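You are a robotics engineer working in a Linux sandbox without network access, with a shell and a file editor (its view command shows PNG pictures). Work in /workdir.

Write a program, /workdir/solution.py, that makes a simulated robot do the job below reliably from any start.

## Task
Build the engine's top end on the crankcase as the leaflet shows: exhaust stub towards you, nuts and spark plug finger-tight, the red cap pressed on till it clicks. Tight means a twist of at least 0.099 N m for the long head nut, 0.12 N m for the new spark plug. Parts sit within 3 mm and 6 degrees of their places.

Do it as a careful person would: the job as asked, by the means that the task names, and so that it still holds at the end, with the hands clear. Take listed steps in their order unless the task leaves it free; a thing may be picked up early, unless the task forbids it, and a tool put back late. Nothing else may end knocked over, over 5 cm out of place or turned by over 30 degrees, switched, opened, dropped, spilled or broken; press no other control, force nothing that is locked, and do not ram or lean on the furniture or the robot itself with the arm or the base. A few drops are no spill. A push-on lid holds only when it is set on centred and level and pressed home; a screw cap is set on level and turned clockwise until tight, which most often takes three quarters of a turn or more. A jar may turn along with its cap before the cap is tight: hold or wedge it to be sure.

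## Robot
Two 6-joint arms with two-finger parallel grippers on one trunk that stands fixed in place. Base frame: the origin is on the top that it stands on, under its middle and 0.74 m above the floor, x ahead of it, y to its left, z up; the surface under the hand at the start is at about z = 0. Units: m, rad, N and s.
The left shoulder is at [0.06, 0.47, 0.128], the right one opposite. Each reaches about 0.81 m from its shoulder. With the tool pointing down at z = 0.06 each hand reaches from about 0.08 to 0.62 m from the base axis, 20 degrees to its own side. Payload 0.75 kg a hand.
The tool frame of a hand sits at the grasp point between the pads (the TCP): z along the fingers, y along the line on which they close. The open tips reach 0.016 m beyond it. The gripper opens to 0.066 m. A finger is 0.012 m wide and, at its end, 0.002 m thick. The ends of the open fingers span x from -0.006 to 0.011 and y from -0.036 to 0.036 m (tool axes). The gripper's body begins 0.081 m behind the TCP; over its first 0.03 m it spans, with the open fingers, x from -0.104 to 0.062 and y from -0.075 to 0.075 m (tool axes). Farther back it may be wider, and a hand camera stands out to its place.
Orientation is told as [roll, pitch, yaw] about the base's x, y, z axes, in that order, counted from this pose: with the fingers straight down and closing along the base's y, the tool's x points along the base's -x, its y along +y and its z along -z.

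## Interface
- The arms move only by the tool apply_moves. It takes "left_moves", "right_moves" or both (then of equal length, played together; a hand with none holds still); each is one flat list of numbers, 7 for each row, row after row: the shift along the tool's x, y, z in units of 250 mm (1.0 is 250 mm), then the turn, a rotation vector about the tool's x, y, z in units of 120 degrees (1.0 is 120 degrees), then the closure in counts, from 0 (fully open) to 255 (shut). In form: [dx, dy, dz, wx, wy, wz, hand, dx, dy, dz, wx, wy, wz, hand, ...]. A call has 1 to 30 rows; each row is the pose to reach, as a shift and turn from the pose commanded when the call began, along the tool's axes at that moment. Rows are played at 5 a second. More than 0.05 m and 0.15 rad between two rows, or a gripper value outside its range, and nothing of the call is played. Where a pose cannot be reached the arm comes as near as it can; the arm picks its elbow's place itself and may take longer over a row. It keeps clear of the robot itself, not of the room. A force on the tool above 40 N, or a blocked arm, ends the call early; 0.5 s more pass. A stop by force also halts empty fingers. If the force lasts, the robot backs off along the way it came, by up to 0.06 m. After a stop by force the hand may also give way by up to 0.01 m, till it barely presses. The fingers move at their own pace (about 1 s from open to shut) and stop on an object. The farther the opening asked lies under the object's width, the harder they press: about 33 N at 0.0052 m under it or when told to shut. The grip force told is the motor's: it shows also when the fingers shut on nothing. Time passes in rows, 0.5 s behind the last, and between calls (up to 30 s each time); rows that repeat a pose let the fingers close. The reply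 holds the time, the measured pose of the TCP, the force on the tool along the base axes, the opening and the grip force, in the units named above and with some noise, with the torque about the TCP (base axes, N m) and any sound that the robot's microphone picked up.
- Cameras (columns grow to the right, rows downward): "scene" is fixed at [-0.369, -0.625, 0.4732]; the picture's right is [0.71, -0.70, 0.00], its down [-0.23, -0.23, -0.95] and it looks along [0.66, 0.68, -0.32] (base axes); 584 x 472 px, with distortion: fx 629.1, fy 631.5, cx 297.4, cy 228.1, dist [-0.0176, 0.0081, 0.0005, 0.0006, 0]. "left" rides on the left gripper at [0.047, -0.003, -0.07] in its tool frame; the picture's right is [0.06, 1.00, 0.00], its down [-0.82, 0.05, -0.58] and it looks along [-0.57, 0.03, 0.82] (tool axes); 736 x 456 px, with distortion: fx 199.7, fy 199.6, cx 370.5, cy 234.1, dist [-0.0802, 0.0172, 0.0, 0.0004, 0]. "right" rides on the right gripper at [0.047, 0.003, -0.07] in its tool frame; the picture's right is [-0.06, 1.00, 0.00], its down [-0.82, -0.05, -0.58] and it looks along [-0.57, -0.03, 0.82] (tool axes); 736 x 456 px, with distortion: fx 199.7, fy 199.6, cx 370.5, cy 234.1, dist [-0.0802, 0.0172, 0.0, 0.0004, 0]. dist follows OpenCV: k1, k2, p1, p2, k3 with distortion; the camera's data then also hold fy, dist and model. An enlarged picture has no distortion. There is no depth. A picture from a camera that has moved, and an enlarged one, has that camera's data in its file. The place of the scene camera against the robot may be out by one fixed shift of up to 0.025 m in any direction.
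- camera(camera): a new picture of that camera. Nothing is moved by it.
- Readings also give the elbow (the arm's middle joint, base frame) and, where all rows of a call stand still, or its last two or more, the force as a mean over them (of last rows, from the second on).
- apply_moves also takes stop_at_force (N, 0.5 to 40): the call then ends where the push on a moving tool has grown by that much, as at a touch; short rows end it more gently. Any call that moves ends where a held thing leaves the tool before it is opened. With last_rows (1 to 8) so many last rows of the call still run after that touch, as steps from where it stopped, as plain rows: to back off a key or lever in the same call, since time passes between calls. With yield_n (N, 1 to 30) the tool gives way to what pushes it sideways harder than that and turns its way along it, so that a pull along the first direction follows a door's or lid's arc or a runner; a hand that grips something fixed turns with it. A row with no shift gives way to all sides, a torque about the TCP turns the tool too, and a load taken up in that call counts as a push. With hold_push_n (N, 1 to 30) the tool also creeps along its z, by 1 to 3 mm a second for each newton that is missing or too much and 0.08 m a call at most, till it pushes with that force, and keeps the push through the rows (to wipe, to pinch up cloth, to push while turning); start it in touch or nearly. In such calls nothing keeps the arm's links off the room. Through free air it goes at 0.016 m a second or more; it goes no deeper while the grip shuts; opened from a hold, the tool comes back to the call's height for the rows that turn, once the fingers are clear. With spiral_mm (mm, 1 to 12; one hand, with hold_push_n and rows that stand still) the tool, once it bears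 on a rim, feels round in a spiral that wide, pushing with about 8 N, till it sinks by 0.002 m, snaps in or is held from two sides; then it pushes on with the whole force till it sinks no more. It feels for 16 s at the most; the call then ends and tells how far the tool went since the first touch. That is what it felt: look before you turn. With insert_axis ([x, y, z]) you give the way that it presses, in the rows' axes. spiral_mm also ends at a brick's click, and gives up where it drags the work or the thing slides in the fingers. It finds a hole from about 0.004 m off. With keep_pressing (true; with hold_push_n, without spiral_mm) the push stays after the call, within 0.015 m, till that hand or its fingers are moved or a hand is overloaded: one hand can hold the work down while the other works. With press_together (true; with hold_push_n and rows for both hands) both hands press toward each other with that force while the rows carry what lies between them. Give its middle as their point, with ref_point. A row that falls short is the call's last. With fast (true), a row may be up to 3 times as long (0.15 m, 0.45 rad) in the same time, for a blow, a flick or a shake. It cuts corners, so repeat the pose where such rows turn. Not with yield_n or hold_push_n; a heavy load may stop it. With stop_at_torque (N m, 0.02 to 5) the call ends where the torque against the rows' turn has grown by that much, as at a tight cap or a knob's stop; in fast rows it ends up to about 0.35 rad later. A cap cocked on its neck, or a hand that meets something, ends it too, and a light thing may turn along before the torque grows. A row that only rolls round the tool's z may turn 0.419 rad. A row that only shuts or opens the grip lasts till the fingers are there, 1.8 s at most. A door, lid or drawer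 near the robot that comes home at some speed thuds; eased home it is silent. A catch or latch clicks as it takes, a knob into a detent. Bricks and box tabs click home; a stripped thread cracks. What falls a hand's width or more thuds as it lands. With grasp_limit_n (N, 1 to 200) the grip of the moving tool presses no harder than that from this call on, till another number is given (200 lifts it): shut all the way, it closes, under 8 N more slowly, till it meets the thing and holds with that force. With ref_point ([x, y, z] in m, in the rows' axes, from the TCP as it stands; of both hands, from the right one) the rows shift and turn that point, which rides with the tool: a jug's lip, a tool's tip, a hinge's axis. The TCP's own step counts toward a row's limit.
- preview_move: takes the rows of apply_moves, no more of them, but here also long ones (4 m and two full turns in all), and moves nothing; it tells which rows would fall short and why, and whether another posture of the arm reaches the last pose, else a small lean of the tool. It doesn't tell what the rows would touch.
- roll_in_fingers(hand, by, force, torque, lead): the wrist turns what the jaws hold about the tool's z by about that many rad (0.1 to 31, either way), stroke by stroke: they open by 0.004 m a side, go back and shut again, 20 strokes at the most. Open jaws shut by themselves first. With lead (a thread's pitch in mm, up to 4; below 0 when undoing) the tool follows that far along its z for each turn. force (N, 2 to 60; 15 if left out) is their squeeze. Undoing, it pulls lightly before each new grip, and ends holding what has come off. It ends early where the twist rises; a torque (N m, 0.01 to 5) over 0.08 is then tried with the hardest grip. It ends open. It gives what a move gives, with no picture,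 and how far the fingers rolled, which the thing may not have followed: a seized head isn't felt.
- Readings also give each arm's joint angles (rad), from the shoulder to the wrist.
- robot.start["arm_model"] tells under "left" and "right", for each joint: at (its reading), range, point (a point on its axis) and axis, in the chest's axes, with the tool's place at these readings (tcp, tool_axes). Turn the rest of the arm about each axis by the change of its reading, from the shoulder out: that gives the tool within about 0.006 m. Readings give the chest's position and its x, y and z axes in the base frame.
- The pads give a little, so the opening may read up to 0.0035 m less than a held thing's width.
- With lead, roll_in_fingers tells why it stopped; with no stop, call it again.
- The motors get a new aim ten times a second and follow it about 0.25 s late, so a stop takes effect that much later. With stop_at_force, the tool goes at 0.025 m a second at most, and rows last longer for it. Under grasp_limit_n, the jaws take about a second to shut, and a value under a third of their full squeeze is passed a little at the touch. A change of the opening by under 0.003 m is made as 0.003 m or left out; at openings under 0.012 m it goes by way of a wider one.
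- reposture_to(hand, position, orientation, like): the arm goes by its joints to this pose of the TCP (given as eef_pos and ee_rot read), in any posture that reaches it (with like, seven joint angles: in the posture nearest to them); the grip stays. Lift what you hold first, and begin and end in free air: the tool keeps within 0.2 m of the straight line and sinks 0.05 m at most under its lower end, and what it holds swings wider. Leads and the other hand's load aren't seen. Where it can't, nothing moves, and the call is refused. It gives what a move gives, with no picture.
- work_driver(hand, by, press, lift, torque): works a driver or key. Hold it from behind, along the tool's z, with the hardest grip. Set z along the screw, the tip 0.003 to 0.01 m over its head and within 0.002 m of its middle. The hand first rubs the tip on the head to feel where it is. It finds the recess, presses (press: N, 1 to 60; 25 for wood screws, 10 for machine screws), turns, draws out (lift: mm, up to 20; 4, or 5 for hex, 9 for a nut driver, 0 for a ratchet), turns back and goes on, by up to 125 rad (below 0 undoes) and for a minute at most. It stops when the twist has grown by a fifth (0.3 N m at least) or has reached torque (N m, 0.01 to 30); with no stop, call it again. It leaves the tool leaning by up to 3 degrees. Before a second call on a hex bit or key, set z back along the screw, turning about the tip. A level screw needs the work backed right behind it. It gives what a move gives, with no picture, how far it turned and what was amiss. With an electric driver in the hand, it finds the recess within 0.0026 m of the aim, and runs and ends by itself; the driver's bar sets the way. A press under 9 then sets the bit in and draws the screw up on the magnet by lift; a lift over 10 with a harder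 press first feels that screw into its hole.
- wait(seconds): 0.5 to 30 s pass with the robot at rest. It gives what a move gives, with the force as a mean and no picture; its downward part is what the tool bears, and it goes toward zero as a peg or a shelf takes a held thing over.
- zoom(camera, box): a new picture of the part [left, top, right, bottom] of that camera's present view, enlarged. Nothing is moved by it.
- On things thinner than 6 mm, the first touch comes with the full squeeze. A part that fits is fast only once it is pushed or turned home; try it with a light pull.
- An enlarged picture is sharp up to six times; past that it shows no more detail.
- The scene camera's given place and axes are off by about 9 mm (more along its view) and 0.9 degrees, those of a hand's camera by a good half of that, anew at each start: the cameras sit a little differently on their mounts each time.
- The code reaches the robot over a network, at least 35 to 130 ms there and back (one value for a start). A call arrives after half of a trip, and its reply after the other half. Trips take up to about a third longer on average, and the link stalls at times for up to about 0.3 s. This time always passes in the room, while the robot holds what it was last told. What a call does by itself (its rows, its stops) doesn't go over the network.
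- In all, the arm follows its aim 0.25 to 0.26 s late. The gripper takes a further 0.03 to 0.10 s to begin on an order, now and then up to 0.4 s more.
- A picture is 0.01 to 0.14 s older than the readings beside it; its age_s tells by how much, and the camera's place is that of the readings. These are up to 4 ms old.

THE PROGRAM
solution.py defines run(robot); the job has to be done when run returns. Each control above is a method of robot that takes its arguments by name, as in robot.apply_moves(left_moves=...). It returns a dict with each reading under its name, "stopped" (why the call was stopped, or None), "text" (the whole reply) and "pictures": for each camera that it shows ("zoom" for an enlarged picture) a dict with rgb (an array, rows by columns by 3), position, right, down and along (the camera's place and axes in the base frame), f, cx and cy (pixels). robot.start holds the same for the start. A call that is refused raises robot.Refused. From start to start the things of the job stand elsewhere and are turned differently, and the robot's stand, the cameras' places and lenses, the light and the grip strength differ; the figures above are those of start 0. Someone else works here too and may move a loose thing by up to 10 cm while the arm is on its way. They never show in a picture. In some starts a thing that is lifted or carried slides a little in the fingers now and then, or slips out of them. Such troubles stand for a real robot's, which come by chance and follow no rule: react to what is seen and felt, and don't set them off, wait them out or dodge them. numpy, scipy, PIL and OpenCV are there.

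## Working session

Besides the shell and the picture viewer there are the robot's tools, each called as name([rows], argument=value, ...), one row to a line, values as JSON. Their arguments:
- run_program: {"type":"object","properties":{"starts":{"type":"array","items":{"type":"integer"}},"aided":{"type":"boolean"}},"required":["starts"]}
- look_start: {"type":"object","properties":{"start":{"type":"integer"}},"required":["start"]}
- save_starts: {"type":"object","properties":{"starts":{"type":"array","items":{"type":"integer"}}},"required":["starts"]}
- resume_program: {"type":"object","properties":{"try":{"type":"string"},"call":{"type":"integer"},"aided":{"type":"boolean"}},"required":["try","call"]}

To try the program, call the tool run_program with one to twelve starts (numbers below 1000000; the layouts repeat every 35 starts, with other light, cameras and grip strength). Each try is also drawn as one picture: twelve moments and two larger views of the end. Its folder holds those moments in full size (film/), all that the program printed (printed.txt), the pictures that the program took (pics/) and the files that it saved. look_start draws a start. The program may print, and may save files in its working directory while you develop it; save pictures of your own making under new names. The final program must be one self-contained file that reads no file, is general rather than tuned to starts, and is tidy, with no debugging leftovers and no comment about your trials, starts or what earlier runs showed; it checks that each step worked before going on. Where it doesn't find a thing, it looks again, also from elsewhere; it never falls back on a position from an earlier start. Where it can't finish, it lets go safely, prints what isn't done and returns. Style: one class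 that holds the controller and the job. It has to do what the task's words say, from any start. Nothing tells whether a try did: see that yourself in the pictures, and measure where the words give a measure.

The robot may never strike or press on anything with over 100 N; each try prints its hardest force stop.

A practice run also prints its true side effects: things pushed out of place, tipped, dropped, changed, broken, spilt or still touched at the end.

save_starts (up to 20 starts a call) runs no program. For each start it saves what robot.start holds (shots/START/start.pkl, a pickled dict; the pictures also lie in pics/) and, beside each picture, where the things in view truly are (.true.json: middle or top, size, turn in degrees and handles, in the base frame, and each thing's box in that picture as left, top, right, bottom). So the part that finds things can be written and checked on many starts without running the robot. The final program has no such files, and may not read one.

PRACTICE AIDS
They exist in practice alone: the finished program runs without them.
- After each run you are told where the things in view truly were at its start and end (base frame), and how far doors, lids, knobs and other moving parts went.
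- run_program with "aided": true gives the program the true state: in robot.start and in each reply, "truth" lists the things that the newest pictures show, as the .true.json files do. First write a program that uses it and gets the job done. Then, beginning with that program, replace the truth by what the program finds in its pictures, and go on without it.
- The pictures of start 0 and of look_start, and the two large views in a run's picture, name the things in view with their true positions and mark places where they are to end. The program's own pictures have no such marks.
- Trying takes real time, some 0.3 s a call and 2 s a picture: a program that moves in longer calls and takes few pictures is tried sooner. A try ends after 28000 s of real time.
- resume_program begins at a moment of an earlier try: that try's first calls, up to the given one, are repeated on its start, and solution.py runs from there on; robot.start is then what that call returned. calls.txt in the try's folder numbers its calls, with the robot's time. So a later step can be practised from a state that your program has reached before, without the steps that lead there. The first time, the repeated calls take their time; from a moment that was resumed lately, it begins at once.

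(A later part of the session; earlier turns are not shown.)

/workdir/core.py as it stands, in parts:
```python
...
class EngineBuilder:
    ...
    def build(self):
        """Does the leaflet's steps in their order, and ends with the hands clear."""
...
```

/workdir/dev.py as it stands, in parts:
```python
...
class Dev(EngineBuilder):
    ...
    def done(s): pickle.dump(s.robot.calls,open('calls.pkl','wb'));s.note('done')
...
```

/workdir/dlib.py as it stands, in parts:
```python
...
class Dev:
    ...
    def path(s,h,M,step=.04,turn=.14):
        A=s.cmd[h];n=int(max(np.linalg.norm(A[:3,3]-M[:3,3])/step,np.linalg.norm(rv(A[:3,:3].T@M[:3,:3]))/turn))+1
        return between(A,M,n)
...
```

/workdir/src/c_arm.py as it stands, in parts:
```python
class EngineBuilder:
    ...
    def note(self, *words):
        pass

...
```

```bash
cd /workdir; ls; cat dev.py; cat solution.py; wc -l src/*.py
```

```text
__pycache__
agg.py
an1.py
an10.py
an11.py
an12.py
an13.py
an14.py
an15.py
an16.py
an17.py
an18.py
an19.py
an2.py
an20.py
an21.py
an22.py
an23.py
an24.py
an25.py
an26.py
an27.py
an28.py
an29.py
an3.py
an30.py
an31.py
an32.py
an33.py
an34.py
an35.py
an36.py
an37.py
an38.py
an4.py
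an40.py
an41.py
an42.py
an43.py
an5.py
an6.py
an7.py
an8.py
an9.py
ba.py
build.sh
cal.py
core.py
dev.py
dlib.py
e1.py
e2.py
e3.py
e4.py
e5.py
ed.py
lay.py
lg.sh
mont.py
pics
runs
sfm.py
sh.py
shots
solution.py
src
start0
t0.py
v
"""dev harness: logs calls/pictures, saves state for resume"""
import os; os.environ.setdefault('OMP_NUM_THREADS','1'); os.environ.setdefault('OPENBLAS_NUM_THREADS','1')
import pickle,time,copy,glob,traceback,numpy as np,cv2
cv2.setNumThreads(1)
from core import *
np.set_printoptions(precision=4,suppress=True,linewidth=200,legacy='1.25')
class Tap:
    def __init__(s,robot,base=0): s.r=robot;s.start=robot.start;s.Refused=robot.Refused;s.calls=[];s.n=base;s.f=open('calls_full.txt','w')
    def __getattr__(s,name):
        fn=getattr(s.r,name)
        def call(**k):
            s.n+=1;r=fn(**k)
            s.calls.append(dict(name=name,n=s.n,args=k,reply={x:y for x,y in r.items() if x!='pictures'}))
            extra=[l for l in r['text'].split('\n') if not l.startswith(('left_','right_','chest','t:','left joints','right joints'))]
            if name not in('camera','zoom'): print(s.n,name,{x:y for x,y in k.items() if not x.endswith('_moves')},r.get('t'),extra,file=s.f,flush=True)
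            return r
        return call
class Dev(EngineBuilder):
    def __init__(s,robot,state=None):
        s.logf=open('log.txt','w');s.t0=time.time();s.npic=0;s.tag='';os.makedirs('p',exist_ok=True)
        tap=Tap(robot)
        if state:
            d=pickle.load(open(state,'rb'));tap.n=d.pop('n');s.__dict__.update(d);s.robot=tap
            if 't' in robot.start: s.reading=robot.start
            if not hasattr(s,'things'):
                s.things=[thing("mast", frame())] + [thing("arm base", frame(shoulder_of(hand) * [1, 1, 0])) for hand in SIDE]
                for a in s.arms.values(): a.grip=None;a.lag=np.zeros((2,6))
            for t in s.things+[x for a in s.arms.values() for x in (a.held,a.grip) if x is not None]:
                if t.kind in SHAPES: t.shape=SHAPES[t.kind]
            s.resumed=True
        else: super().__init__(tap)
    def note(s,*a): print('[%d p%d]'%(s.robot.n,s.npic),*a,file=s.logf,flush=True)
    def picture(s,hand,box=None):
        p=super().picture(hand,box);s.npic+=1;p.id=s.npic;p.tag=s.tag;p.call=s.robot.n;p.tool=s.tool(hand);p.toldtool=s.told_pose(hand)
        m=copy.copy(p);m.rgb=None;pickle.dump(m,open('p/%04d.pkl'%s.npic,'wb'));return p
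    def show(s,p,items):
        os.makedirs('o',exist_ok=True);cv2.imwrite('o/%04d.jpg'%p.id,label(overlay(s,p,items,[o for o in s.near(items[0],p) if not(o.fixed and items[0].kind=='studs')]),'%d %s'%(p.id,items[0].kind))[...,::-1])
    def checkpoint(s,name):
        d={k:v for k,v in s.__dict__.items() if k not in('robot','logf','t0','npic','tag')};d['n']=s.robot.n
        d['reading']={k:v for k,v in s.reading.items() if k!='pictures'}
        pickle.dump(d,open('state_%s.pkl'%name,'wb'));s.note('CHECKPOINT',name,'call',s.robot.n)
    def done(s): pickle.dump(s.robot.calls,open('calls.pkl','wb'));s.note('done')
def pics(run,ids=None):
    """logged pictures of a run, by id"""
    F=sorted([f for f in glob.glob(f'/workdir/runs/{run}/pics/*.png')],key=lambda f:int(f.split('/')[-1].split('_')[0]))
    M=sorted(glob.glob(f'/workdir/runs/{run}/p/*.pkl'));F=[f for f in F if '/000_' not in f and 'scene' not in f];F=F[max(0,len(F)-len(M)):];out={}
    for i,(f,m) in enumerate(zip(F,M),1):
        if ids is None or i in ids:
            p=pickle.load(open(m,'rb'));p.rgb=cv2.imread(f)[...,::-1].copy();p.file=f;out[i]=p
    return out
class Off(EngineBuilder):
    """offline object from a checkpoint"""
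    def __init__(s,run,name):
        s.__dict__.update(pickle.load(open(f'/workdir/runs/{run}/state_{name}.pkl','rb')))
    def note(s,*a): print(*a)
def grid(ims,cols,out,scale=1):
    h=max(i.shape[0] for i in ims);w=max(i.shape[1] for i in ims);M=np.zeros((h*((len(ims)+cols-1)//cols),w*cols,3),'u1')
    for k,i in enumerate(ims): M[k//cols*h:k//cols*h+i.shape[0],k%cols*w:k%cols*w+i.shape[1]]=i if i.ndim==3 else i[...,None]
    if scale!=1: M=cv2.resize(M,None,fx=scale,fy=scale,interpolation=cv2.INTER_AREA if scale<1 else cv2.INTER_CUBIC)
    cv2.imwrite(out,M[...,::-1])
def label(im,t):
    im=im.copy();cv2.putText(im,str(t),(4,18),0,.6,(0,0,0),3);cv2.putText(im,str(t),(4,18),0,.6,(255,255,0),1);return im
def view_pose(b,hand,eye,target,down=0.0):
    """tool pose with the camera at eye, target along tool z (tilted by down)"""
    eye=np.array(eye,float);z=unit(np.array(target)-eye);best=None;q0=b.told_joints(hand)
    for r in np.radians(np.arange(0,360,10)):
        x=unit(np.cross([0.01,1,0.02],z));R=np.c_[x,np.cross(z,x),z]@about_z(r)@about_y(down)
        T=frame(eye-R@b.arms[hand].mount[:3,3],R);q=joints_at(hand,T)
        bad=np.linalg.norm(tool_at(hand,q)[:3,3]-T[:3,3])*1000+100*np.maximum(0,np.maximum(q-JOINT_HIGH,JOINT_LOW-q)).sum()
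        low=min(carry(T,[[-.104,.04,-.09],[-.104,-.04,-.09],[.062,0,-.09],[0,.075,-.09],[0,-.075,-.09],[0,0,.016]])[:,2])
        c=bad+.05*abs(q[5])+50*max(0,.05-low)
        if best is None or c<best[0]: best=(c,T)
    return best
def ray(p,uv):
    d=np.array([(uv[0]-p.cx)/p.fx,(uv[1]-p.cy)/p.fy,1.])
    if p.dist is not None: d[:2]=cv2.undistortPoints(np.array([[uv]],float),np.array([[p.fx,0,p.cx],[0,p.fy,p.cy],[0,0,1]]),np.array(p.dist,float))[0,0]
    return p.pose[:3,3],unit(p.pose[:3,:3]@d)
def tri(obs):
    A=0;B=0;R=[ray(p,uv) for p,uv in obs]
    for o,d in R: M=np.eye(3)-np.outer(d,d);A=A+M;B=B+M@o
    X=np.linalg.solve(A,B);return X,np.array([1e3*np.linalg.norm(np.cross(X-o,d)) for o,d in R]).round(2)
def rect(p,T,half,ppm=6,step=10):
    """picture warped on the xy plane of T; half in mm (x right, y up), grid every step mm"""
    hx,hy=(half,half) if np.isscalar(half) else half
    x,y=np.meshgrid(np.arange(-hx*ppm,hx*ppm+1)/ppm,np.arange(hy*ppm,-hy*ppm-1,-1)/ppm)
    im=sample(p.rgb,project(p,carry(T,np.stack([x,y,0*x],-1)*MM)));o=im.copy()
    for v in range(-(hx//step)*step,hx+1,step): cv2.line(o,(int((v+hx)*ppm),0),(int((v+hx)*ppm),9999),(0,255,255) if v else (255,0,255),1);cv2.putText(im,str(v),(int((v+hx)*ppm)+1,10),0,.35,(255,255,0),1)
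    for v in range(-(hy//step)*step,hy+1,step): cv2.line(o,(0,int((hy-v)*ppm)),(9999,int((hy-v)*ppm)),(0,255,255) if v else (255,0,255),1);cv2.putText(im,str(v),(0,int((hy-v)*ppm)-1),0,.35,(255,255,0),1)
    return cv2.addWeighted(im,.65,o,.35,0)
def surveyed(run):
    b=Off(run,'calib');S=list(pics(run,range(1,31)).values())
    for p,T in zip(S,pickle.load(open(f'/workdir/runs/{run}/poses.pkl','rb'))):
        p.pose=T;p.fingers=fingers_of(b.true_tool(p.hand,p.joints),.066)
    return b,S
def overlay(b,p,items,others=(),zoom=1,crop=None):
    im=cv2.resize(p.rgb,None,fx=zoom,fy=zoom,interpolation=cv2.INTER_CUBIC);U=[]
    for it in items:
        uv=(project(p,b.visible_edges(it,p,[o for o in others if o is not it],.001)[0])+.5)*zoom-.5;U.append(uv)
        for u in uv: cv2.circle(im,tuple((u*16).round().astype(int)),22,(255,0,255),-1,cv2.LINE_AA,4)
    U=np.concatenate(U)
    if crop and len(U):
        c=(U.min(0)+U.max(0))/2;h=max(np.ptp(U,axis=0).max()*.65,20);k=crop/2/h
        im=cv2.warpAffine(im,np.array([[k,0,crop/2-k*c[0]],[0,k,crop/2-k*c[1]]]),(crop,crop),flags=cv2.INTER_LINEAR)
    return im

def sheet(run,ids,cols=3,scale=.6,out='/workdir/v/a.png'):
    P=pics(run,ids);ims=[]
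    for i in ids:
        f=f'/workdir/runs/{run}/o/%04d.jpg'%i
        if os.path.exists(f): ims.append(cv2.imread(f)[...,::-1])
        elif i in P: ims.append(label(P[i].rgb,i))
    grid(ims,cols,out,scale)
def inspected(s):
    run=f'021_start{s}';b=Off(run,'calib');P=list(pics(run,range(31,60)).values());T,b.arms,b.things=pickle.load(open(f'/workdir/v/adj{s}.pkl','rb'))
    for p,t in zip(P,T): p.pose=t;p.fingers=fingers_of(b.true_tool(p.hand,p.joints),.066)
    for t in b.things: t.shape=SHAPES[t.kind]
    b.engine=b.things[-1];return b,P
import sys; sys.path.insert(0,'/workdir')
from dev import *
def run(robot):
    b=Dev(robot,'/workdir/runs/024_start1/state_s11.pkl')
    try:
        for k in (12,16,17):
            step=STEPS[k]
            b.note('==== STEP',k,step);b.do_step(*step);b.checkpoint('s%d'%k)
    except Exception: b.note(traceback.format_exc())
    b.robot.camera(camera='scene')
    b.done()
   157 src/a_head.py
   237 src/b_shapes.py
   159 src/c_arm.py
   150 src/d_calib.py
    81 src/e_sight.py
   345 src/f_chart.py
   204 src/g_move.py
   242 src/h_hand.py
   330 src/i_job.py
  1905 total
```

```bash
cd /workdir; cat src/i_job.py
```

```text
    # ---- getting the parts onto the engine ----

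    def lookout(self, hand, pose):
        """Joint readings in the free air near a pose from which the engine shows best past the hand and its load."""
        arm, top, options = self.arms[hand], self.top_end(), []
        for aside in [np.zeros(2), *circle(0.04)[::3], *circle(0.07)[::3]]:
            path = self.shaft(hand, shifted(pose, [*aside, 0]), self.opening(hand), arm.grip, least=-np.inf)
            if path:
                view = self.view(hand, path[-1])
                tool = self.true_tool(hand, path[-1])
                view.fingers = fingers_of(tool, arm.width)
                shown = len(self.visible_edges(top, view, [thing(arm.held.kind, tool @ arm.grip.pose)], 4 * MM)[0])
                options.append((min(shown / 200, 1) - 4 * np.linalg.norm(aside) + 2 * min(path[-1][2] - EASY_ELBOW, 0), path[-1]))
        if not options:
            raise Trouble(f"the {hand} arm does not get over the engine")
        return max(options, key=lambda option: option[0])[1]

    def line_up(self, hand, goal, entry):
        """Brings the held part just over where it meets the engine; tells the tool's pose for each height of the part."""
        arm = self.arms[hand]

        def tool_for(height):
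            return engine @ frame([*goal[:2, 3], height], goal[:3, :3]) @ inverse(arm.grip.pose)

        engine = self.engine.pose
        self.travel(hand, self.lookout(hand, tool_for(entry + 3 * MM)))
        self.look_in_hand(hand)
        engine = self.sight_engine(hand, engine)
        self.descend(hand, tool_for(entry + 5 * MM))
        self.settle(hand, tool_for(entry + 3.5 * MM), arm.grip.pose[:3, 3], sideways=1 * MM, upwards=1.5 * MM, tries=3)
        self.look_in_hand(hand)
        if arm.held.kind not in LARGE:
            engine = self.sight_engine(hand, engine)
        self.settle(hand, tool_for(entry + 2.5 * MM), arm.grip.pose[:3, 3])
        return tool_for

    def lower(self, hand, pose):
        """Lowers the held part by a short way in one step of the joints; tells how far above the pose it stays."""
        foot = self.arms[hand].grip.pose[:3, 3]
        self.step_joints(hand, self.correction(hand, pose, foot, np.array([0.5, 0.5, 1, 12, 12, 12]) * MM)[1], False)
        self.check_hold(hand)
        miss = carry(self.tool(hand), foot) - carry(pose, foot)
        self.note("lowered", (miss * 1e3).round(1), self.reading[hand + "_ft_force"])
        return miss[2]

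    def thread_on(self, hand, tool_for, entry):
        """Gets the held part past the height at which it meets the engine, trying round about where it bears on something."""
        arm = self.arms[hand]
        enough = FITTINGS[arm.held.kind].enough * MM
        for k in range(9):
            aside = np.array([np.cos(2.4 * k), np.sin(2.4 * k), 0]) * 0.9 * MM * np.sqrt(k)
            if k:
                self.glide(hand, shifted(tool_for(entry + 7 * MM), aside))
                if k % 3 == 0:
                    self.look_in_hand(hand)
                self.settle(hand, shifted(tool_for(entry + 3 * MM), aside), arm.grip.pose[:3, 3])
            for depth in enough + np.array([3, 7]) * MM:
                if depth - self.lower(hand, shifted(tool_for(entry - depth), aside)) > enough:
                    return
        raise Trouble(f"the {arm.held.kind} does not go on")

    def put_on(self, step):
        """Fetches a step's part and leaves it on the engine; tells the hand, which is still round it."""
        fitting = FITTINGS[step.kind]
        entry, height = fitting.entry * MM, step.seat[2] + step.clear
        goals = turned_about(self.engine.pose @ frame([*step.seat[:2], height]), fitting.alike)
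        hand, goal = self.fetch(step.kind, goals, fitting.tilts, entry + 3 * MM - height)
        arm = self.arms[hand]
        if step.kind in TORQUES:
            goal = goal @ frame(axes=about_z(self.joints_for(hand, goal @ inverse(arm.grip.pose))[5] + STROKE - 0.2))
        goal = inverse(self.engine.pose) @ goal
        tool_for = self.line_up(hand, goal, entry)
        self.thread_on(hand, tool_for, entry)
        self.heard = ""
        if step.kind in TORQUES:
            self.twist(hand, self.tool(hand), STROKE)
        elif step.clear:
            self.follow(hand, self.line_to(hand, tool_for(height)))
        else:
            for force in (6, 14, 20, 26, 32) if step.kind == "cap" else (4,):
                if not self.has_clicked():
                    self.press(hand, tool_for(height), arm.grip.pose[:3, 3], force)
        self.check_hold(hand)
        step.part = self.let_go(hand)
        step.part.fixed = True
        if step.kind in TORQUES:
            step.part.pose = levelled(step.part.pose)
        else:
            step.part.pose = self.engine.pose @ frame(step.seat, goal[:3, :3])
        return hand

    # ---- pressing parts home ----

    def has_clicked(self):
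        return "snap" in self.heard or "click" in self.heard

    def height_over_seat(self, hand, part, engine):
        """How far a part is seen above its seat, given where this arm sees the engine; None where it does not show."""
        seat = engine @ inverse(self.engine.pose) @ part.pose
        seen = thing(part.kind, shifted(seat, 1 * MM * UP))
        self.forget(part)
        found = self.look_at(hand, seen, freedom([0.7, 0.7, 3], [1, 1, 0.3]), 4 * MM, (0, -5))
        self.things.append(part)
        self.note("over seat", part.kind, found, round((middle_of(seen) - carry(seat, part.shape.middle))[2] * 1e3, 1))
        return (middle_of(seen) - carry(seat, part.shape.middle))[2] if found else None

    def check_seat(self, hand, step):
        """How far a step's part stands above its seat; the step is undone where two looks do not show it there."""
        for look in range(2):
            if look or hand is None:
                hand = self.hover_over(middle_of(step.part)[:2] - [0.05, 0])
            height = self.height_over_seat(hand, step.part, self.sight_engine(hand, self.engine.pose))
            if height is not None:
                return height
        self.forget(step.part)
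        step.part = None
        raise Trouble(f"the {step.kind} is not on the engine")

    def pressing_pose(self, part):
        """The arm and the pose with which the fingertips best bear on a part, the point that bears, and the way down to it."""
        opening, top = PRESSINGS[part.kind][0] * MM, part.shape.edges[:, 2].max()
        options = []
        for tilt in (-38,) if part.pose[2, 3] < PISTON_TOP * MM and part.kind == "dowel" else (0, -15, 15, -28, -38, -50):
            tip = np.array([3.5 - 4 * np.sign(tilt), 0, 16]) * MM
            for azimuth in BEARINGS[::6 if part.kind == "barrel" else 1]:
                pose = part.pose @ frame(top * UP, about_z(azimuth) @ about_y(np.radians(tilt)) @ POINT_DOWN) @ frame(-tip)
                options += [(self.strain(hand, shifted(pose, -MM * UP), opening + 5 * MM, [part], 0.012) + abs(tilt) / 30, hand, pose, tip)
                            for hand in SIDE]
        for cost, hand, pose, tip in sorted(options, key=lambda option: option[0]):
            path = cost < np.inf and self.shaft(hand, shifted(pose, 10 * MM * UP), opening + 10 * MM, skip=[part])
            if path:
                self.note("press home", part.kind, hand, round(cost, 1), round(pose[2, 2], 2))
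                return hand, pose, tip, path[::-1]
        raise Trouble(f"no arm gets at the {part.kind} to press it home")

    def press_home(self, part):
        """Presses a part home with the fingertips, harder each time, till it is felt and seen or heard to be there."""
        opening, forces = PRESSINGS[part.kind][0] * MM, PRESSINGS[part.kind][1]
        hand, pose, tip, path = self.pressing_pose(part)
        self.set_opening(hand, opening + 10 * MM)
        self.travel(hand, path[0])
        engine = self.sight_engine(hand, self.engine.pose)
        pose = engine @ inverse(self.engine.pose) @ pose
        self.glide(hand, shifted(pose, 12 * MM * UP))
        for force in forces:
            self.settle(hand, shifted(pose, 10 * MM * UP), tip)
            self.set_opening(hand, opening)
            short = self.press(hand, pose, tip, force)
            self.relax(hand)
            self.set_opening(hand, opening + 10 * MM)
            self.glide(hand, shifted(pose, 12 * MM * UP))
            height = self.height_over_seat(hand, part, engine)
            felt, seen = abs(short) < 2.2 * MM, height is not None and height < 1.8 * MM
            if self.has_clicked() if part.kind == "cap" else (felt and seen or force == forces[-1] and (felt or seen)):
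                return self.rise(hand)
        raise Trouble(f"the {part.kind} does not go home")

    # ---- screwing ----

    def twist(self, hand, pose, roll):
        """Turns the wrist to a roll while bearing down lightly at a pose; tells whether a rising torque stopped it."""
        aim = self.aim_for(hand, self.joints_for(hand, shifted(pose, -1.5 * MM * UP)), 0)
        aim[5] = roll
        stopped = self.play(hand, self.rows_along(hand, [aim]), stop_at_torque=0.1)
        self.note("twist", round(roll - self.told_joints(hand)[5], 2), round(self.opening(hand) * 1e3, 1),
                  (step_between(pose, self.tool(hand))[:3] * 1e3).round(1), self.reading[hand + "_wrist_torque"][2], self.told_joints(hand)[[2, 4]].round(2))
        return bool(stopped) or abs(self.reading[hand + "_wrist_torque"][2]) > 0.15

    def see_hexagon(self, hand, part):
        """Sees between the open fingers how high a nut or plug stands on its thread and how it is turned."""
        picture = self.close_up(hand, carry(part.pose, part.shape.points), 6 * MM)
        rivals = [thing(part.kind, shifted(pose, rise * MM * UP)) for rise in (0, -2.5, 2.5) for pose in turned_about(part.pose, 24)[:4]]
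        for k, rival in enumerate(rivals):
            rival.support = self.fit(rival, [picture], freedom([1, 1, 1.5], [0, 0, 6]), 3 * MM, self.near(part, picture)) - 0.02 * (k > 0)
        best = max(rivals, key=lambda rival: rival.support)
        self.note("hexagon", round(best.support, 2), rivals.index(best) if best is rivals[0] else "*", (carry(inverse(self.engine.pose), best.pose[:3, 3]) * 1e3).round(1),
                  round(step_between(part.pose, best.pose)[5], 2))
        self.show(picture, [best])
        if best.support > 0.3:
            part.pose = best.pose
        return best.support > 0.3

    def take_hold(self, hand, step, ahead, roll):
        """Closes the fingers on two flats of a part on its thread, with the wrist at a roll or just past it; tells the pose."""
        part = step.part
        station, depth, _ = HEXAGONS[part.kind]
        height = max(part.pose[2, 3] - 1 * MM * (1 + 2 * (part.kind == "nut")), self.engine.pose[2, 3] + step.seat[2] + 2 * MM * (part.kind == "nut"))
        level = frame([*part.pose[:2, 3], height + (station + depth) * MM], part.pose[:3, :3])
        poses = [pose @ frame(axes=POINT_DOWN) @ frame([-ahead, 0, 0]) for pose in turned_about(level, 6)]
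        pose = min(poses, key=lambda pose: (self.joints_for(hand, pose)[5] - roll) % (2 * np.pi))
        self.anchor(hand, self.aim_for(hand, self.joints_for(hand, pose), 0))
        self.settle(hand, pose, [0, 0, depth * MM], sideways=0.6 * MM, tries=5)
        self.set_opening(hand, 0)
        return pose

    def open_round(self, hand, part):
        self.relax(hand)
        self.set_opening(hand, (HEXAGONS[part.kind][2] + 10) * MM)

    def stroke(self, hand, step, way=1):
        """Turns a part on its thread as far as the wrist goes; tells whether it came up against something."""
        pose = self.take_hold(hand, step, 0.0, -STROKE - 0.1 if way > 0 else STROKE - 1)
        grip = inverse(self.tool(hand)) @ step.part.pose
        stopped = self.twist(hand, pose, way * STROKE)
        step.part.pose = frame(step.part.pose[:3, 3] - way * 0.8 * MM * UP * (not stopped), levelled(self.tool(hand) @ grip)[:3, :3])
        self.open_round(hand, step.part)
        return stopped

    def tighten(self, hand, step):
        """Turns a part on in small steps till the wrist feels its torque beyond the joint's own friction; tells whether it did."""
        middle = frame([3 * MM, 0, 0])
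        pose = self.take_hold(hand, step, middle[0, 3], min(self.told_joints(hand)[5], 1.2) - 0.5)
        torques, tight = [], False
        for angle in np.arange(0.04, 0.8, 0.04):
            goal = pose @ middle @ frame(axes=about_z(angle)) @ inverse(middle)
            self.play(hand, [self.aim_for(hand, self.joints_for(hand, goal), 0)] * 3)
            torques.append(self.reading[hand + "_wrist_torque"][2])
            tight = len(torques) > 2 and np.mean(torques[-3:]) > TORQUES[step.kind] + WRIST_FRICTION + 0.04 - 0.08 * angle
            if tight:
                break
        self.note("tighten", tight, torques, round(self.opening(hand) * 1e3, 1), self.heard)
        self.open_round(hand, step.part)
        return tight

    def screw_down(self, hand, step):
        """Turns a nut or plug that sits on its thread down to its seat and tight."""
        part = step.part
        if hand is None:
            option = self.plan(part, [part.pose], (0,))
            if option is None:
                raise Trouble(f"no arm gets at the {part.kind} to turn it")
            hand = option.hand
            self.set_opening(hand, option.grasp.opening)
            self.descend(hand, shifted(part.pose @ option.grasp.pose, 2 * MM * UP))
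        resisting, unseen = False, 0
        for count in range(18):
            unseen = 0 if self.see_hexagon(hand, part) else unseen + 1
            if unseen == 2:
                self.rise(hand)
                self.check_seat(hand, step)
                raise Trouble(f"the {part.kind} does not show between the fingers")
            if resisting or count > 10:
                if self.tighten(hand, step):
                    self.see_hexagon(hand, part)
                    if part.pose[2, 3] - self.engine.pose[2, 3] - step.seat[2] < 3.2 * MM:
                        return self.rise(hand)
                    self.stroke(hand, step, -1)
                self.see_hexagon(hand, part)
            resisting = self.stroke(hand, step)
        raise Trouble(f"the {part.kind} does not get tight")

    # ---- the job ----

    def make_fast(self, hand, step):
        """Sees to it that a part on the engine is home; the hand is the one still round it, or None."""
        if step.kind in TORQUES:
            return self.screw_down(hand, step)
        if hand is not None:
            self.rise(hand)
        if step.kind == "dowel" and hand is not None:
            return self.press_home(step.part)
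        height = self.check_seat(hand, step)
        if not self.has_clicked() if step.kind == "cap" else step.kind in PRESSINGS and height > 1.8 * MM:
            self.press_home(step.part)

    def recover(self):
        """Gets both hands empty and into free air; a held thing goes back to where it was taken from."""
        for hand, arm in self.arms.items():
            self.relax(hand)
            if not self.holds(hand):
                arm.held = arm.grip = None
                if arm.closure == 255:
                    self.set_opening(hand, self.opening(hand) + 10 * MM)
            self.rise(hand)
        for hand, arm in self.arms.items():
            if arm.held is not None:
                self.set_down(hand, arm.origin)

    def persist(self, action, *arguments):
        """Tries an action up to six times, clearing the hands between tries."""
        for attempt in range(6):
            try:
                if attempt:
                    self.recover()
                return action(*arguments)
            except (Trouble, self.robot.Refused) as trouble:
                self.note("TROUBLE", trouble)
                if attempt == 5:
                    raise

    def get_ready(self):
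        """Calibrates the arms and finds everything."""
        survey = self.survey()
        self.calibrate(survey)
        self.find_fixtures(survey)
        for hand in SIDE:
            self.relax(hand)
        close = self.inspect_bench()
        self.adjust_errors(survey + close, *self.match_patches(survey + close, 5), 0.0016)
        self.find_fixtures(survey + close)
        self.take_stock(close)

    def do_step(self, step):
        self.make_fast(self.put_on(step) if step.part is None else None, step)

    def withdraw(self):
        self.recover()
        for hand in SIDE:
            self.park(hand)

    def build(self):
        """Does the leaflet's steps in their order, and ends with the hands clear."""
        steps = [Record(kind=kind, seat=np.array(seat) * MM, clear=clear * MM, part=None) for kind, seat, clear in STEPS]
        try:
            self.persist(self.get_ready)
            while steps:
                self.note("==== STEP", len(STEPS) - len(steps), steps[0].kind)
                self.persist(self.do_step, steps[0])
                steps.pop(0)
        except (Trouble, self.robot.Refused) as trouble:
            print(f"Stopped: {trouble}. Not done: {', '.join(step.kind for step in steps)}.")
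        try:
            self.persist(self.withdraw)
        except (Trouble, self.robot.Refused) as trouble:
            print(f"The hands could not be drawn back: {trouble}.")


def run(robot):
    EngineBuilder(robot).build()
```

```bash
cd /workdir; cat > solution.py <<'EOF'
import sys; sys.path.insert(0,'/workdir')
from dev import *
class Run(Dev):
    def do_step(s,step):
        s.nstep=getattr(s,'nstep',0)+1
        super().do_step(step)
def run(robot):
    b=Run(robot)
    try: b.build()
    except Exception: b.note(traceback.format_exc()); print('CRASH')
    b.robot.camera(camera='scene')
    b.done()
EOF
cat src/a_head.py src/c_arm.py
```

```text
"""Builds the top end of a two-stroke engine on its crankcase with two arms."""
from types import SimpleNamespace as Record

import cv2
import numpy as np
import scipy.sparse.linalg
from scipy import sparse
from scipy.spatial.transform import Rotation

MM = 0.001
UP = np.array([0.0, 0.0, 1.0])
POINT_DOWN = np.diag([-1.0, 1.0, -1.0])
SIDE = {"left": 1.0, "right": -1.0}
BENCH_AREA = (-0.06, 0.68, -0.50, 0.60)
STEEL_TINT = np.array([0.21, 0.14])
OTHER = {"left": "right", "right": "left"}

# The arm: link lengths, joint ranges and the slack that friction leaves in each joint.
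UPPER_ARM = np.array([0.06, 0.0, 0.3])
FOREARM = 0.3
HAND = 0.2
JOINT_LOW = np.array([-3.0, -1.75, 0.42, -2.95, 0.2, -2.97])
JOINT_HIGH = np.array([3.0, 1.18, 3.0, 2.95, 2.16, 2.97])
JOINT_BAND = np.array([[-4, -2, -15, -4.5, -7, -5], [3.5, 10, 7, 3.5, 6, 6]]) * MM
JOINT_BAND_BY_OUTREACH = np.array([[0, -0.092, 0, 0, 0, 0], [0, -0.035, 0, 0, 0, 0]])
JOINT_STIFFNESS = np.array([130, 263, 350, 68, 250, 20])
EASY_ELBOW = 0.85
STROKE = 2.8
WRIST_FRICTION = 0.08
FULL_OPENING = 0.066
TRAVEL_GAP = 0.012
TRAVEL_FLOOR = 0.07
# How far an arm may differ from its drawing: joint offsets, camera mount, sag, shift and tilt of its base.
ERROR_SPREAD = np.array([0.03] * 6 + [0.006] * 3 + [0.009] * 3 + [0.004] * 3 + [0.002] * 3 + [0.006] * 2)


class Trouble(Exception):
    """A step did not work out."""


def unit(v):
    v = np.asarray(v, float)
    return v / np.maximum(np.linalg.norm(v, axis=-1, keepdims=True), 1e-12)


def turn(vector):
    return cv2.Rodrigues(np.asarray(vector, float))[0]


def turn_of(matrix):
    return Rotation.from_matrix(matrix).as_rotvec()


def about_y(angle):
    c, s = np.cos(angle), np.sin(angle)
    return np.array([[c, 0, s], [0, 1.0, 0], [-s, 0, c]])


def about_z(angle):
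    c, s = np.cos(angle), np.sin(angle)
    return np.array([[c, -s, 0], [s, c, 0], [0, 0, 1.0]])


def frame(position=(0, 0, 0), axes=None):
    pose = np.eye(4)
    pose[:3, 3] = position
    if axes is not None:
        pose[:3, :3] = axes
    return pose


def inverse(pose):
    return frame(-pose[:3, :3].T @ pose[:3, 3], pose[:3, :3].T)


def carry(pose, points):
    """Points given in the frame `pose`, told in the frame that `pose` is given in."""
    return np.asarray(points) @ pose[:3, :3].T + pose[:3, 3]


def nudged(pose, step):
    """The pose shifted by step[:3] and turned about its own origin by step[3:], in outer axes."""
    return frame(pose[:3, 3] + step[:3], turn(step[3:]) @ pose[:3, :3])


def shifted(pose, shift):
    return frame(pose[:3, 3] + shift, pose[:3, :3])


def levelled(pose):
    return frame(pose[:3, 3], about_z(np.arctan2(pose[1, 0], pose[0, 0])))


def step_between(start, end):
    return np.r_[end[:3, 3] - start[:3, 3], turn_of(end[:3, :3] @ start[:3, :3].T)]


def freedom(shifts, turns, axes=np.eye(3)):
    """How far a pose may be off, as columns of steps: millimetres along the axes, degrees about them."""
    return np.kron(np.eye(2), axes) * np.r_[np.array(shifts) * MM, np.radians(turns)]


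def shoulder_of(hand):
    return np.array([0.06, 0.47 * SIDE[hand], 0.128])


def linkage(hand, q):
    """The tool's pose, the elbow and the wrist at the joint angles q."""
    upper = about_z(q[0]) @ about_y(q[1])
    elbow = shoulder_of(hand) + upper @ UPPER_ARM
    fore = upper @ about_y(q[2])
    wrist = elbow + fore[:, 2] * FOREARM
    axes = fore @ about_z(q[3]) @ about_y(q[4]) @ about_z(q[5])
    return frame(wrist + axes[:, 2] * HAND, axes), elbow, wrist


def tool_at(hand, q):
    return linkage(hand, q)[0]


def joints_at(hand, pose):
    """Joint angles for a tool pose, elbow up; beyond reach, the arm is stretched towards it."""
    w = pose[:3, 3] - pose[:3, 2] * HAND - shoulder_of(hand)
    upper, crook = np.linalg.norm(UPPER_ARM), np.arctan2(UPPER_ARM[0], UPPER_ARM[2])
    bend = np.arccos(np.clip((w @ w - upper ** 2 - FOREARM ** 2) / (2 * upper * FOREARM), -1, 1))
    heading = np.arctan2(w[1], w[0])
    lean = (np.arctan2(np.hypot(w[0], w[1]), w[2]) - crook
            - np.arctan2(FOREARM * np.sin(bend), upper + FOREARM * np.cos(bend)))
    rest = (about_z(heading) @ about_y(lean + bend + crook)).T @ pose[:3, :3]
    return np.array([heading, lean, bend + crook, np.arctan2(rest[1, 2], rest[0, 2]),
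                     np.arccos(np.clip(rest[2, 2], -1, 1)), np.arctan2(rest[2, 1], -rest[2, 0])])


def project(picture, points):
    """Pixels at which points of the base frame show in a picture."""
    local = (points - picture.pose[:3, 3]) @ picture.pose[:3, :3]
    depth = np.maximum(local[..., 2], 1e-3)
    u, v = local[..., 0] / depth, local[..., 1] / depth
    if picture.dist is not None:
        k1, k2, p1, p2, _ = picture.dist
        r2 = np.minimum(u * u + v * v, 1e3)
        radial = 1 + k1 * r2 + k2 * r2 * r2
        u, v = (u * radial + 2 * p1 * u * v + p2 * (r2 + 2 * u * u),
                v * radial + p1 * (r2 + 2 * v * v) + 2 * p2 * u * v)
    return np.stack([u * picture.fx + picture.cx, v * picture.fy + picture.cy], -1)


def sample(image, pixels, border=cv2.BORDER_CONSTANT):
    pixels = np.clip(pixels, -1e4, 1e4).astype(np.float32)
    return cv2.remap(image, pixels[..., 0], pixels[..., 1], cv2.INTER_LINEAR, borderMode=border)


def peak_offset(before, peak, after):
    """Where between three samples a parabola through them peaks."""
    return 0.5 * (before - after) / np.minimum(before - 2 * peak + after, -1e-9)


class EngineBuilder:
    """The controller of the two arms and the job that they do."""

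    def __init__(self, robot):
        self.robot = robot
        self.reading = robot.start
        self.arms = {}
        for hand in SIDE:
            told = self.told_pose(hand)
            shot = robot.start["pictures"][hand]
            self.arms[hand] = Record(aim=told, closure=0, errors=np.zeros(len(ERROR_SPREAD)), held=None, grip=None,
                                     lag=np.zeros((2, 6)), lens=self.lens_of(shot),
                                     mount=inverse(told) @ self.told_camera(shot))
        self.things = [thing("mast", frame(), fixed=True)]
        self.things += [thing("arm base", frame(shoulder_of(hand) * [1, 1, 0]), fixed=True) for hand in SIDE]
        self.engine = None
        self.spares = []
        self.heard = ""
        self.dice = np.random.default_rng(0)

    def note(self, *words):
        pass

    # ---- readings and the arms' own errors ----

    def told_pose(self, hand):
        axes = Rotation.from_euler("xyz", self.reading[hand + "_ee_rot"]).as_matrix() @ POINT_DOWN
        return frame(self.reading[hand + "_eef_pos"], axes)

    @staticmethod
    def told_camera(shot):
        axes = np.array([shot["right"], shot["down"], shot["along"]], float).T
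        return frame(shot["position"], Rotation.from_matrix(axes).as_matrix())

    @staticmethod
    def joint_signs(hand):
        return np.array([-SIDE[hand], 1, 1, -SIDE[hand], 1, -SIDE[hand]])

    def told_joints(self, hand):
        return np.delete(self.reading[hand + "_joint angles"], 2) * self.joint_signs(hand)

    def joint_errors(self, hand, q, errors=None):
        """What the joints truly stand off their readings: fixed offsets, and sag under the arm's weight."""
        errors = self.arms[hand].errors if errors is None else errors
        pose, elbow, wrist = linkage(hand, q)
        out = np.array([np.cos(q[0]), np.sin(q[0]), 0])
        bend = np.zeros(6)
        bend[1] = errors[12] * ((wrist - shoulder_of(hand)) @ out - 0.4) / 0.4
        bend[2] = errors[13] * ((wrist - elbow) @ out - 0.28) / 0.28
        bend[4] = errors[14] * (about_z(q[0]) @ about_y(q[1] + q[2]) @ about_z(q[3]))[:, 1] @ np.cross(UP, pose[:3, 2])
        return errors[:6] + bend

    def footing(self, hand, errors=None):
        """How the arm's base is shifted and tilted."""
        errors = self.arms[hand].errors if errors is None else errors
        return frame(shoulder_of(hand) + errors[15:18], turn([*errors[18:20], 0])) @ frame(-shoulder_of(hand))

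    def true_tool(self, hand, q, errors=None):
        return self.footing(hand, errors) @ tool_at(hand, q + self.joint_errors(hand, q, errors))

    def true_camera(self, hand, q, errors=None):
        errors = self.arms[hand].errors if errors is None else errors
        return self.true_tool(hand, q, errors) @ nudged(self.arms[hand].mount, errors[6:12])

    def tool(self, hand):
        """Where the tool truly is."""
        return self.true_tool(hand, self.told_joints(hand))

    def joints_for(self, hand, pose):
        """The joint readings at which the tool truly has this pose."""
        q = joints_at(hand, inverse(self.footing(hand)) @ pose)
        return q - self.joint_errors(hand, q - self.arms[hand].errors[:6])

    # ---- moving ----

    def order(self, control, **arguments):
        self.reading = control(**arguments)
        self.heard += str(self.reading.get("heard") or "")

    def play(self, hand, path, **options):
        """Plays joint readings as rows; tells why the arm was stopped, or None."""
        arm = self.arms[hand]
        poses = [tool_at(hand, q) for q in path]
        for first in range(0, len(poses), 30):
            rows = []
            for pose in poses[first:first + 30]:
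                step = inverse(arm.aim) @ pose
                rows += [*step[:3, 3] / 0.25, *turn_of(step[:3, :3]) / np.radians(120), arm.closure]
            self.order(self.robot.apply_moves, **{hand + "_moves": [float(v) for v in rows]}, **options)
            arm.aim = pose
            if self.reading["stopped"]:
                arm.aim = tool_at(hand, self.aim_for(hand, self.told_joints(hand), 0))
                self.note("stopped", hand, self.reading["stopped"])
                return self.reading["stopped"]
            if "out of reach" in self.reading["text"]:
                self.note("OUT OF REACH", path[-1])
                self.anchor(hand, self.aim_for(hand, self.told_joints(hand), 0))
                return "out of reach"
        return None

    def anchor(self, hand, q):
        """Sends an arm to joint readings in absolute terms, so that its commanded pose is known again."""
        pose = tool_at(hand, q)
        like = np.insert(q * self.joint_signs(hand), 2, 0.0)
        angles = Rotation.from_matrix(pose[:3, :3] @ POINT_DOWN).as_euler("xyz")
        self.order(self.robot.reposture_to, hand=hand, position=pose[:3, 3].tolist(), orientation=angles.tolist(), like=like.tolist())
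        self.arms[hand].aim = pose

    def rows_along(self, hand, corners, pace=1.0):
        """Joint readings from the present aim through the corners, spaced so that each makes one row."""
        last = joints_at(hand, self.arms[hand].aim)
        rows = []
        for corner in corners:
            count = 1
            while True:
                leg = [last + (corner - last) * k / count for k in range(count + 1)]
                poses = [tool_at(hand, q) for q in leg]
                steps = np.array([step_between(a, b) for a, b in zip(poses, poses[1:])])
                excess = max(np.linalg.norm(steps[:, :3], axis=1).max() / 0.046,
                             np.linalg.norm(steps[:, 3:], axis=1).max() / 0.14,
                             np.abs(corner - last).max() / count / 0.2) / pace
                if excess <= 1:
                    break
                count = max(count + 1, int(count * excess))
            rows += leg[1:]
            last = corner
        return rows

    # ---- pictures ----

    @staticmethod
    def lens_of(shot):
        height, width = np.shape(shot["rgb"])[:2]
        return dict(fx=shot["f"], fy=shot.get("fy", shot["f"]), cx=shot["cx"], cy=shot["cy"], dist=shot.get("dist"),
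                    size=np.array([width, height]))

    def picture(self, hand, box=None):
        if box is None:
            shot = self.robot.camera(camera=hand)["pictures"][hand]
        else:
            shot = self.robot.zoom(camera=hand, box=[int(round(v)) for v in box])["pictures"]["zoom"]
        q = self.told_joints(hand)
        return Record(rgb=np.asarray(shot["rgb"], np.uint8), hand=hand, joints=q, pose=self.true_camera(hand, q),
                      fingers=fingers_of(self.tool(hand), self.opening(hand) + 4 * MM * (self.arms[hand].held is not None)),
                      **self.lens_of(shot))

    def view(self, hand, q=None):
        """What a hand's camera would see at the joint readings q, or sees now."""
        return Record(pose=self.true_camera(hand, self.told_joints(hand) if q is None else q), **self.arms[hand].lens)

    def close_up(self, hand, points, margin):
        """An enlarged picture that shows the points and a margin round them."""
        view = self.view(hand)
        pixels = project(view, np.reshape(points, (-1, 1, 3)) + margin * np.r_[view.pose[:3, :2].T, -view.pose[:3, :2].T])
        pixels = np.clip(pixels.reshape(-1, 2), 0, view.size)
        share = np.clip((np.ptp(pixels, axis=0) / view.size).max(), 1 / 6, 1)
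        corner = np.clip((pixels.min(0) + pixels.max(0)) / 2 - share * view.size / 2, 0, (1 - share) * view.size)
        return self.picture(hand, [*corner, *(corner + share * view.size)])
```

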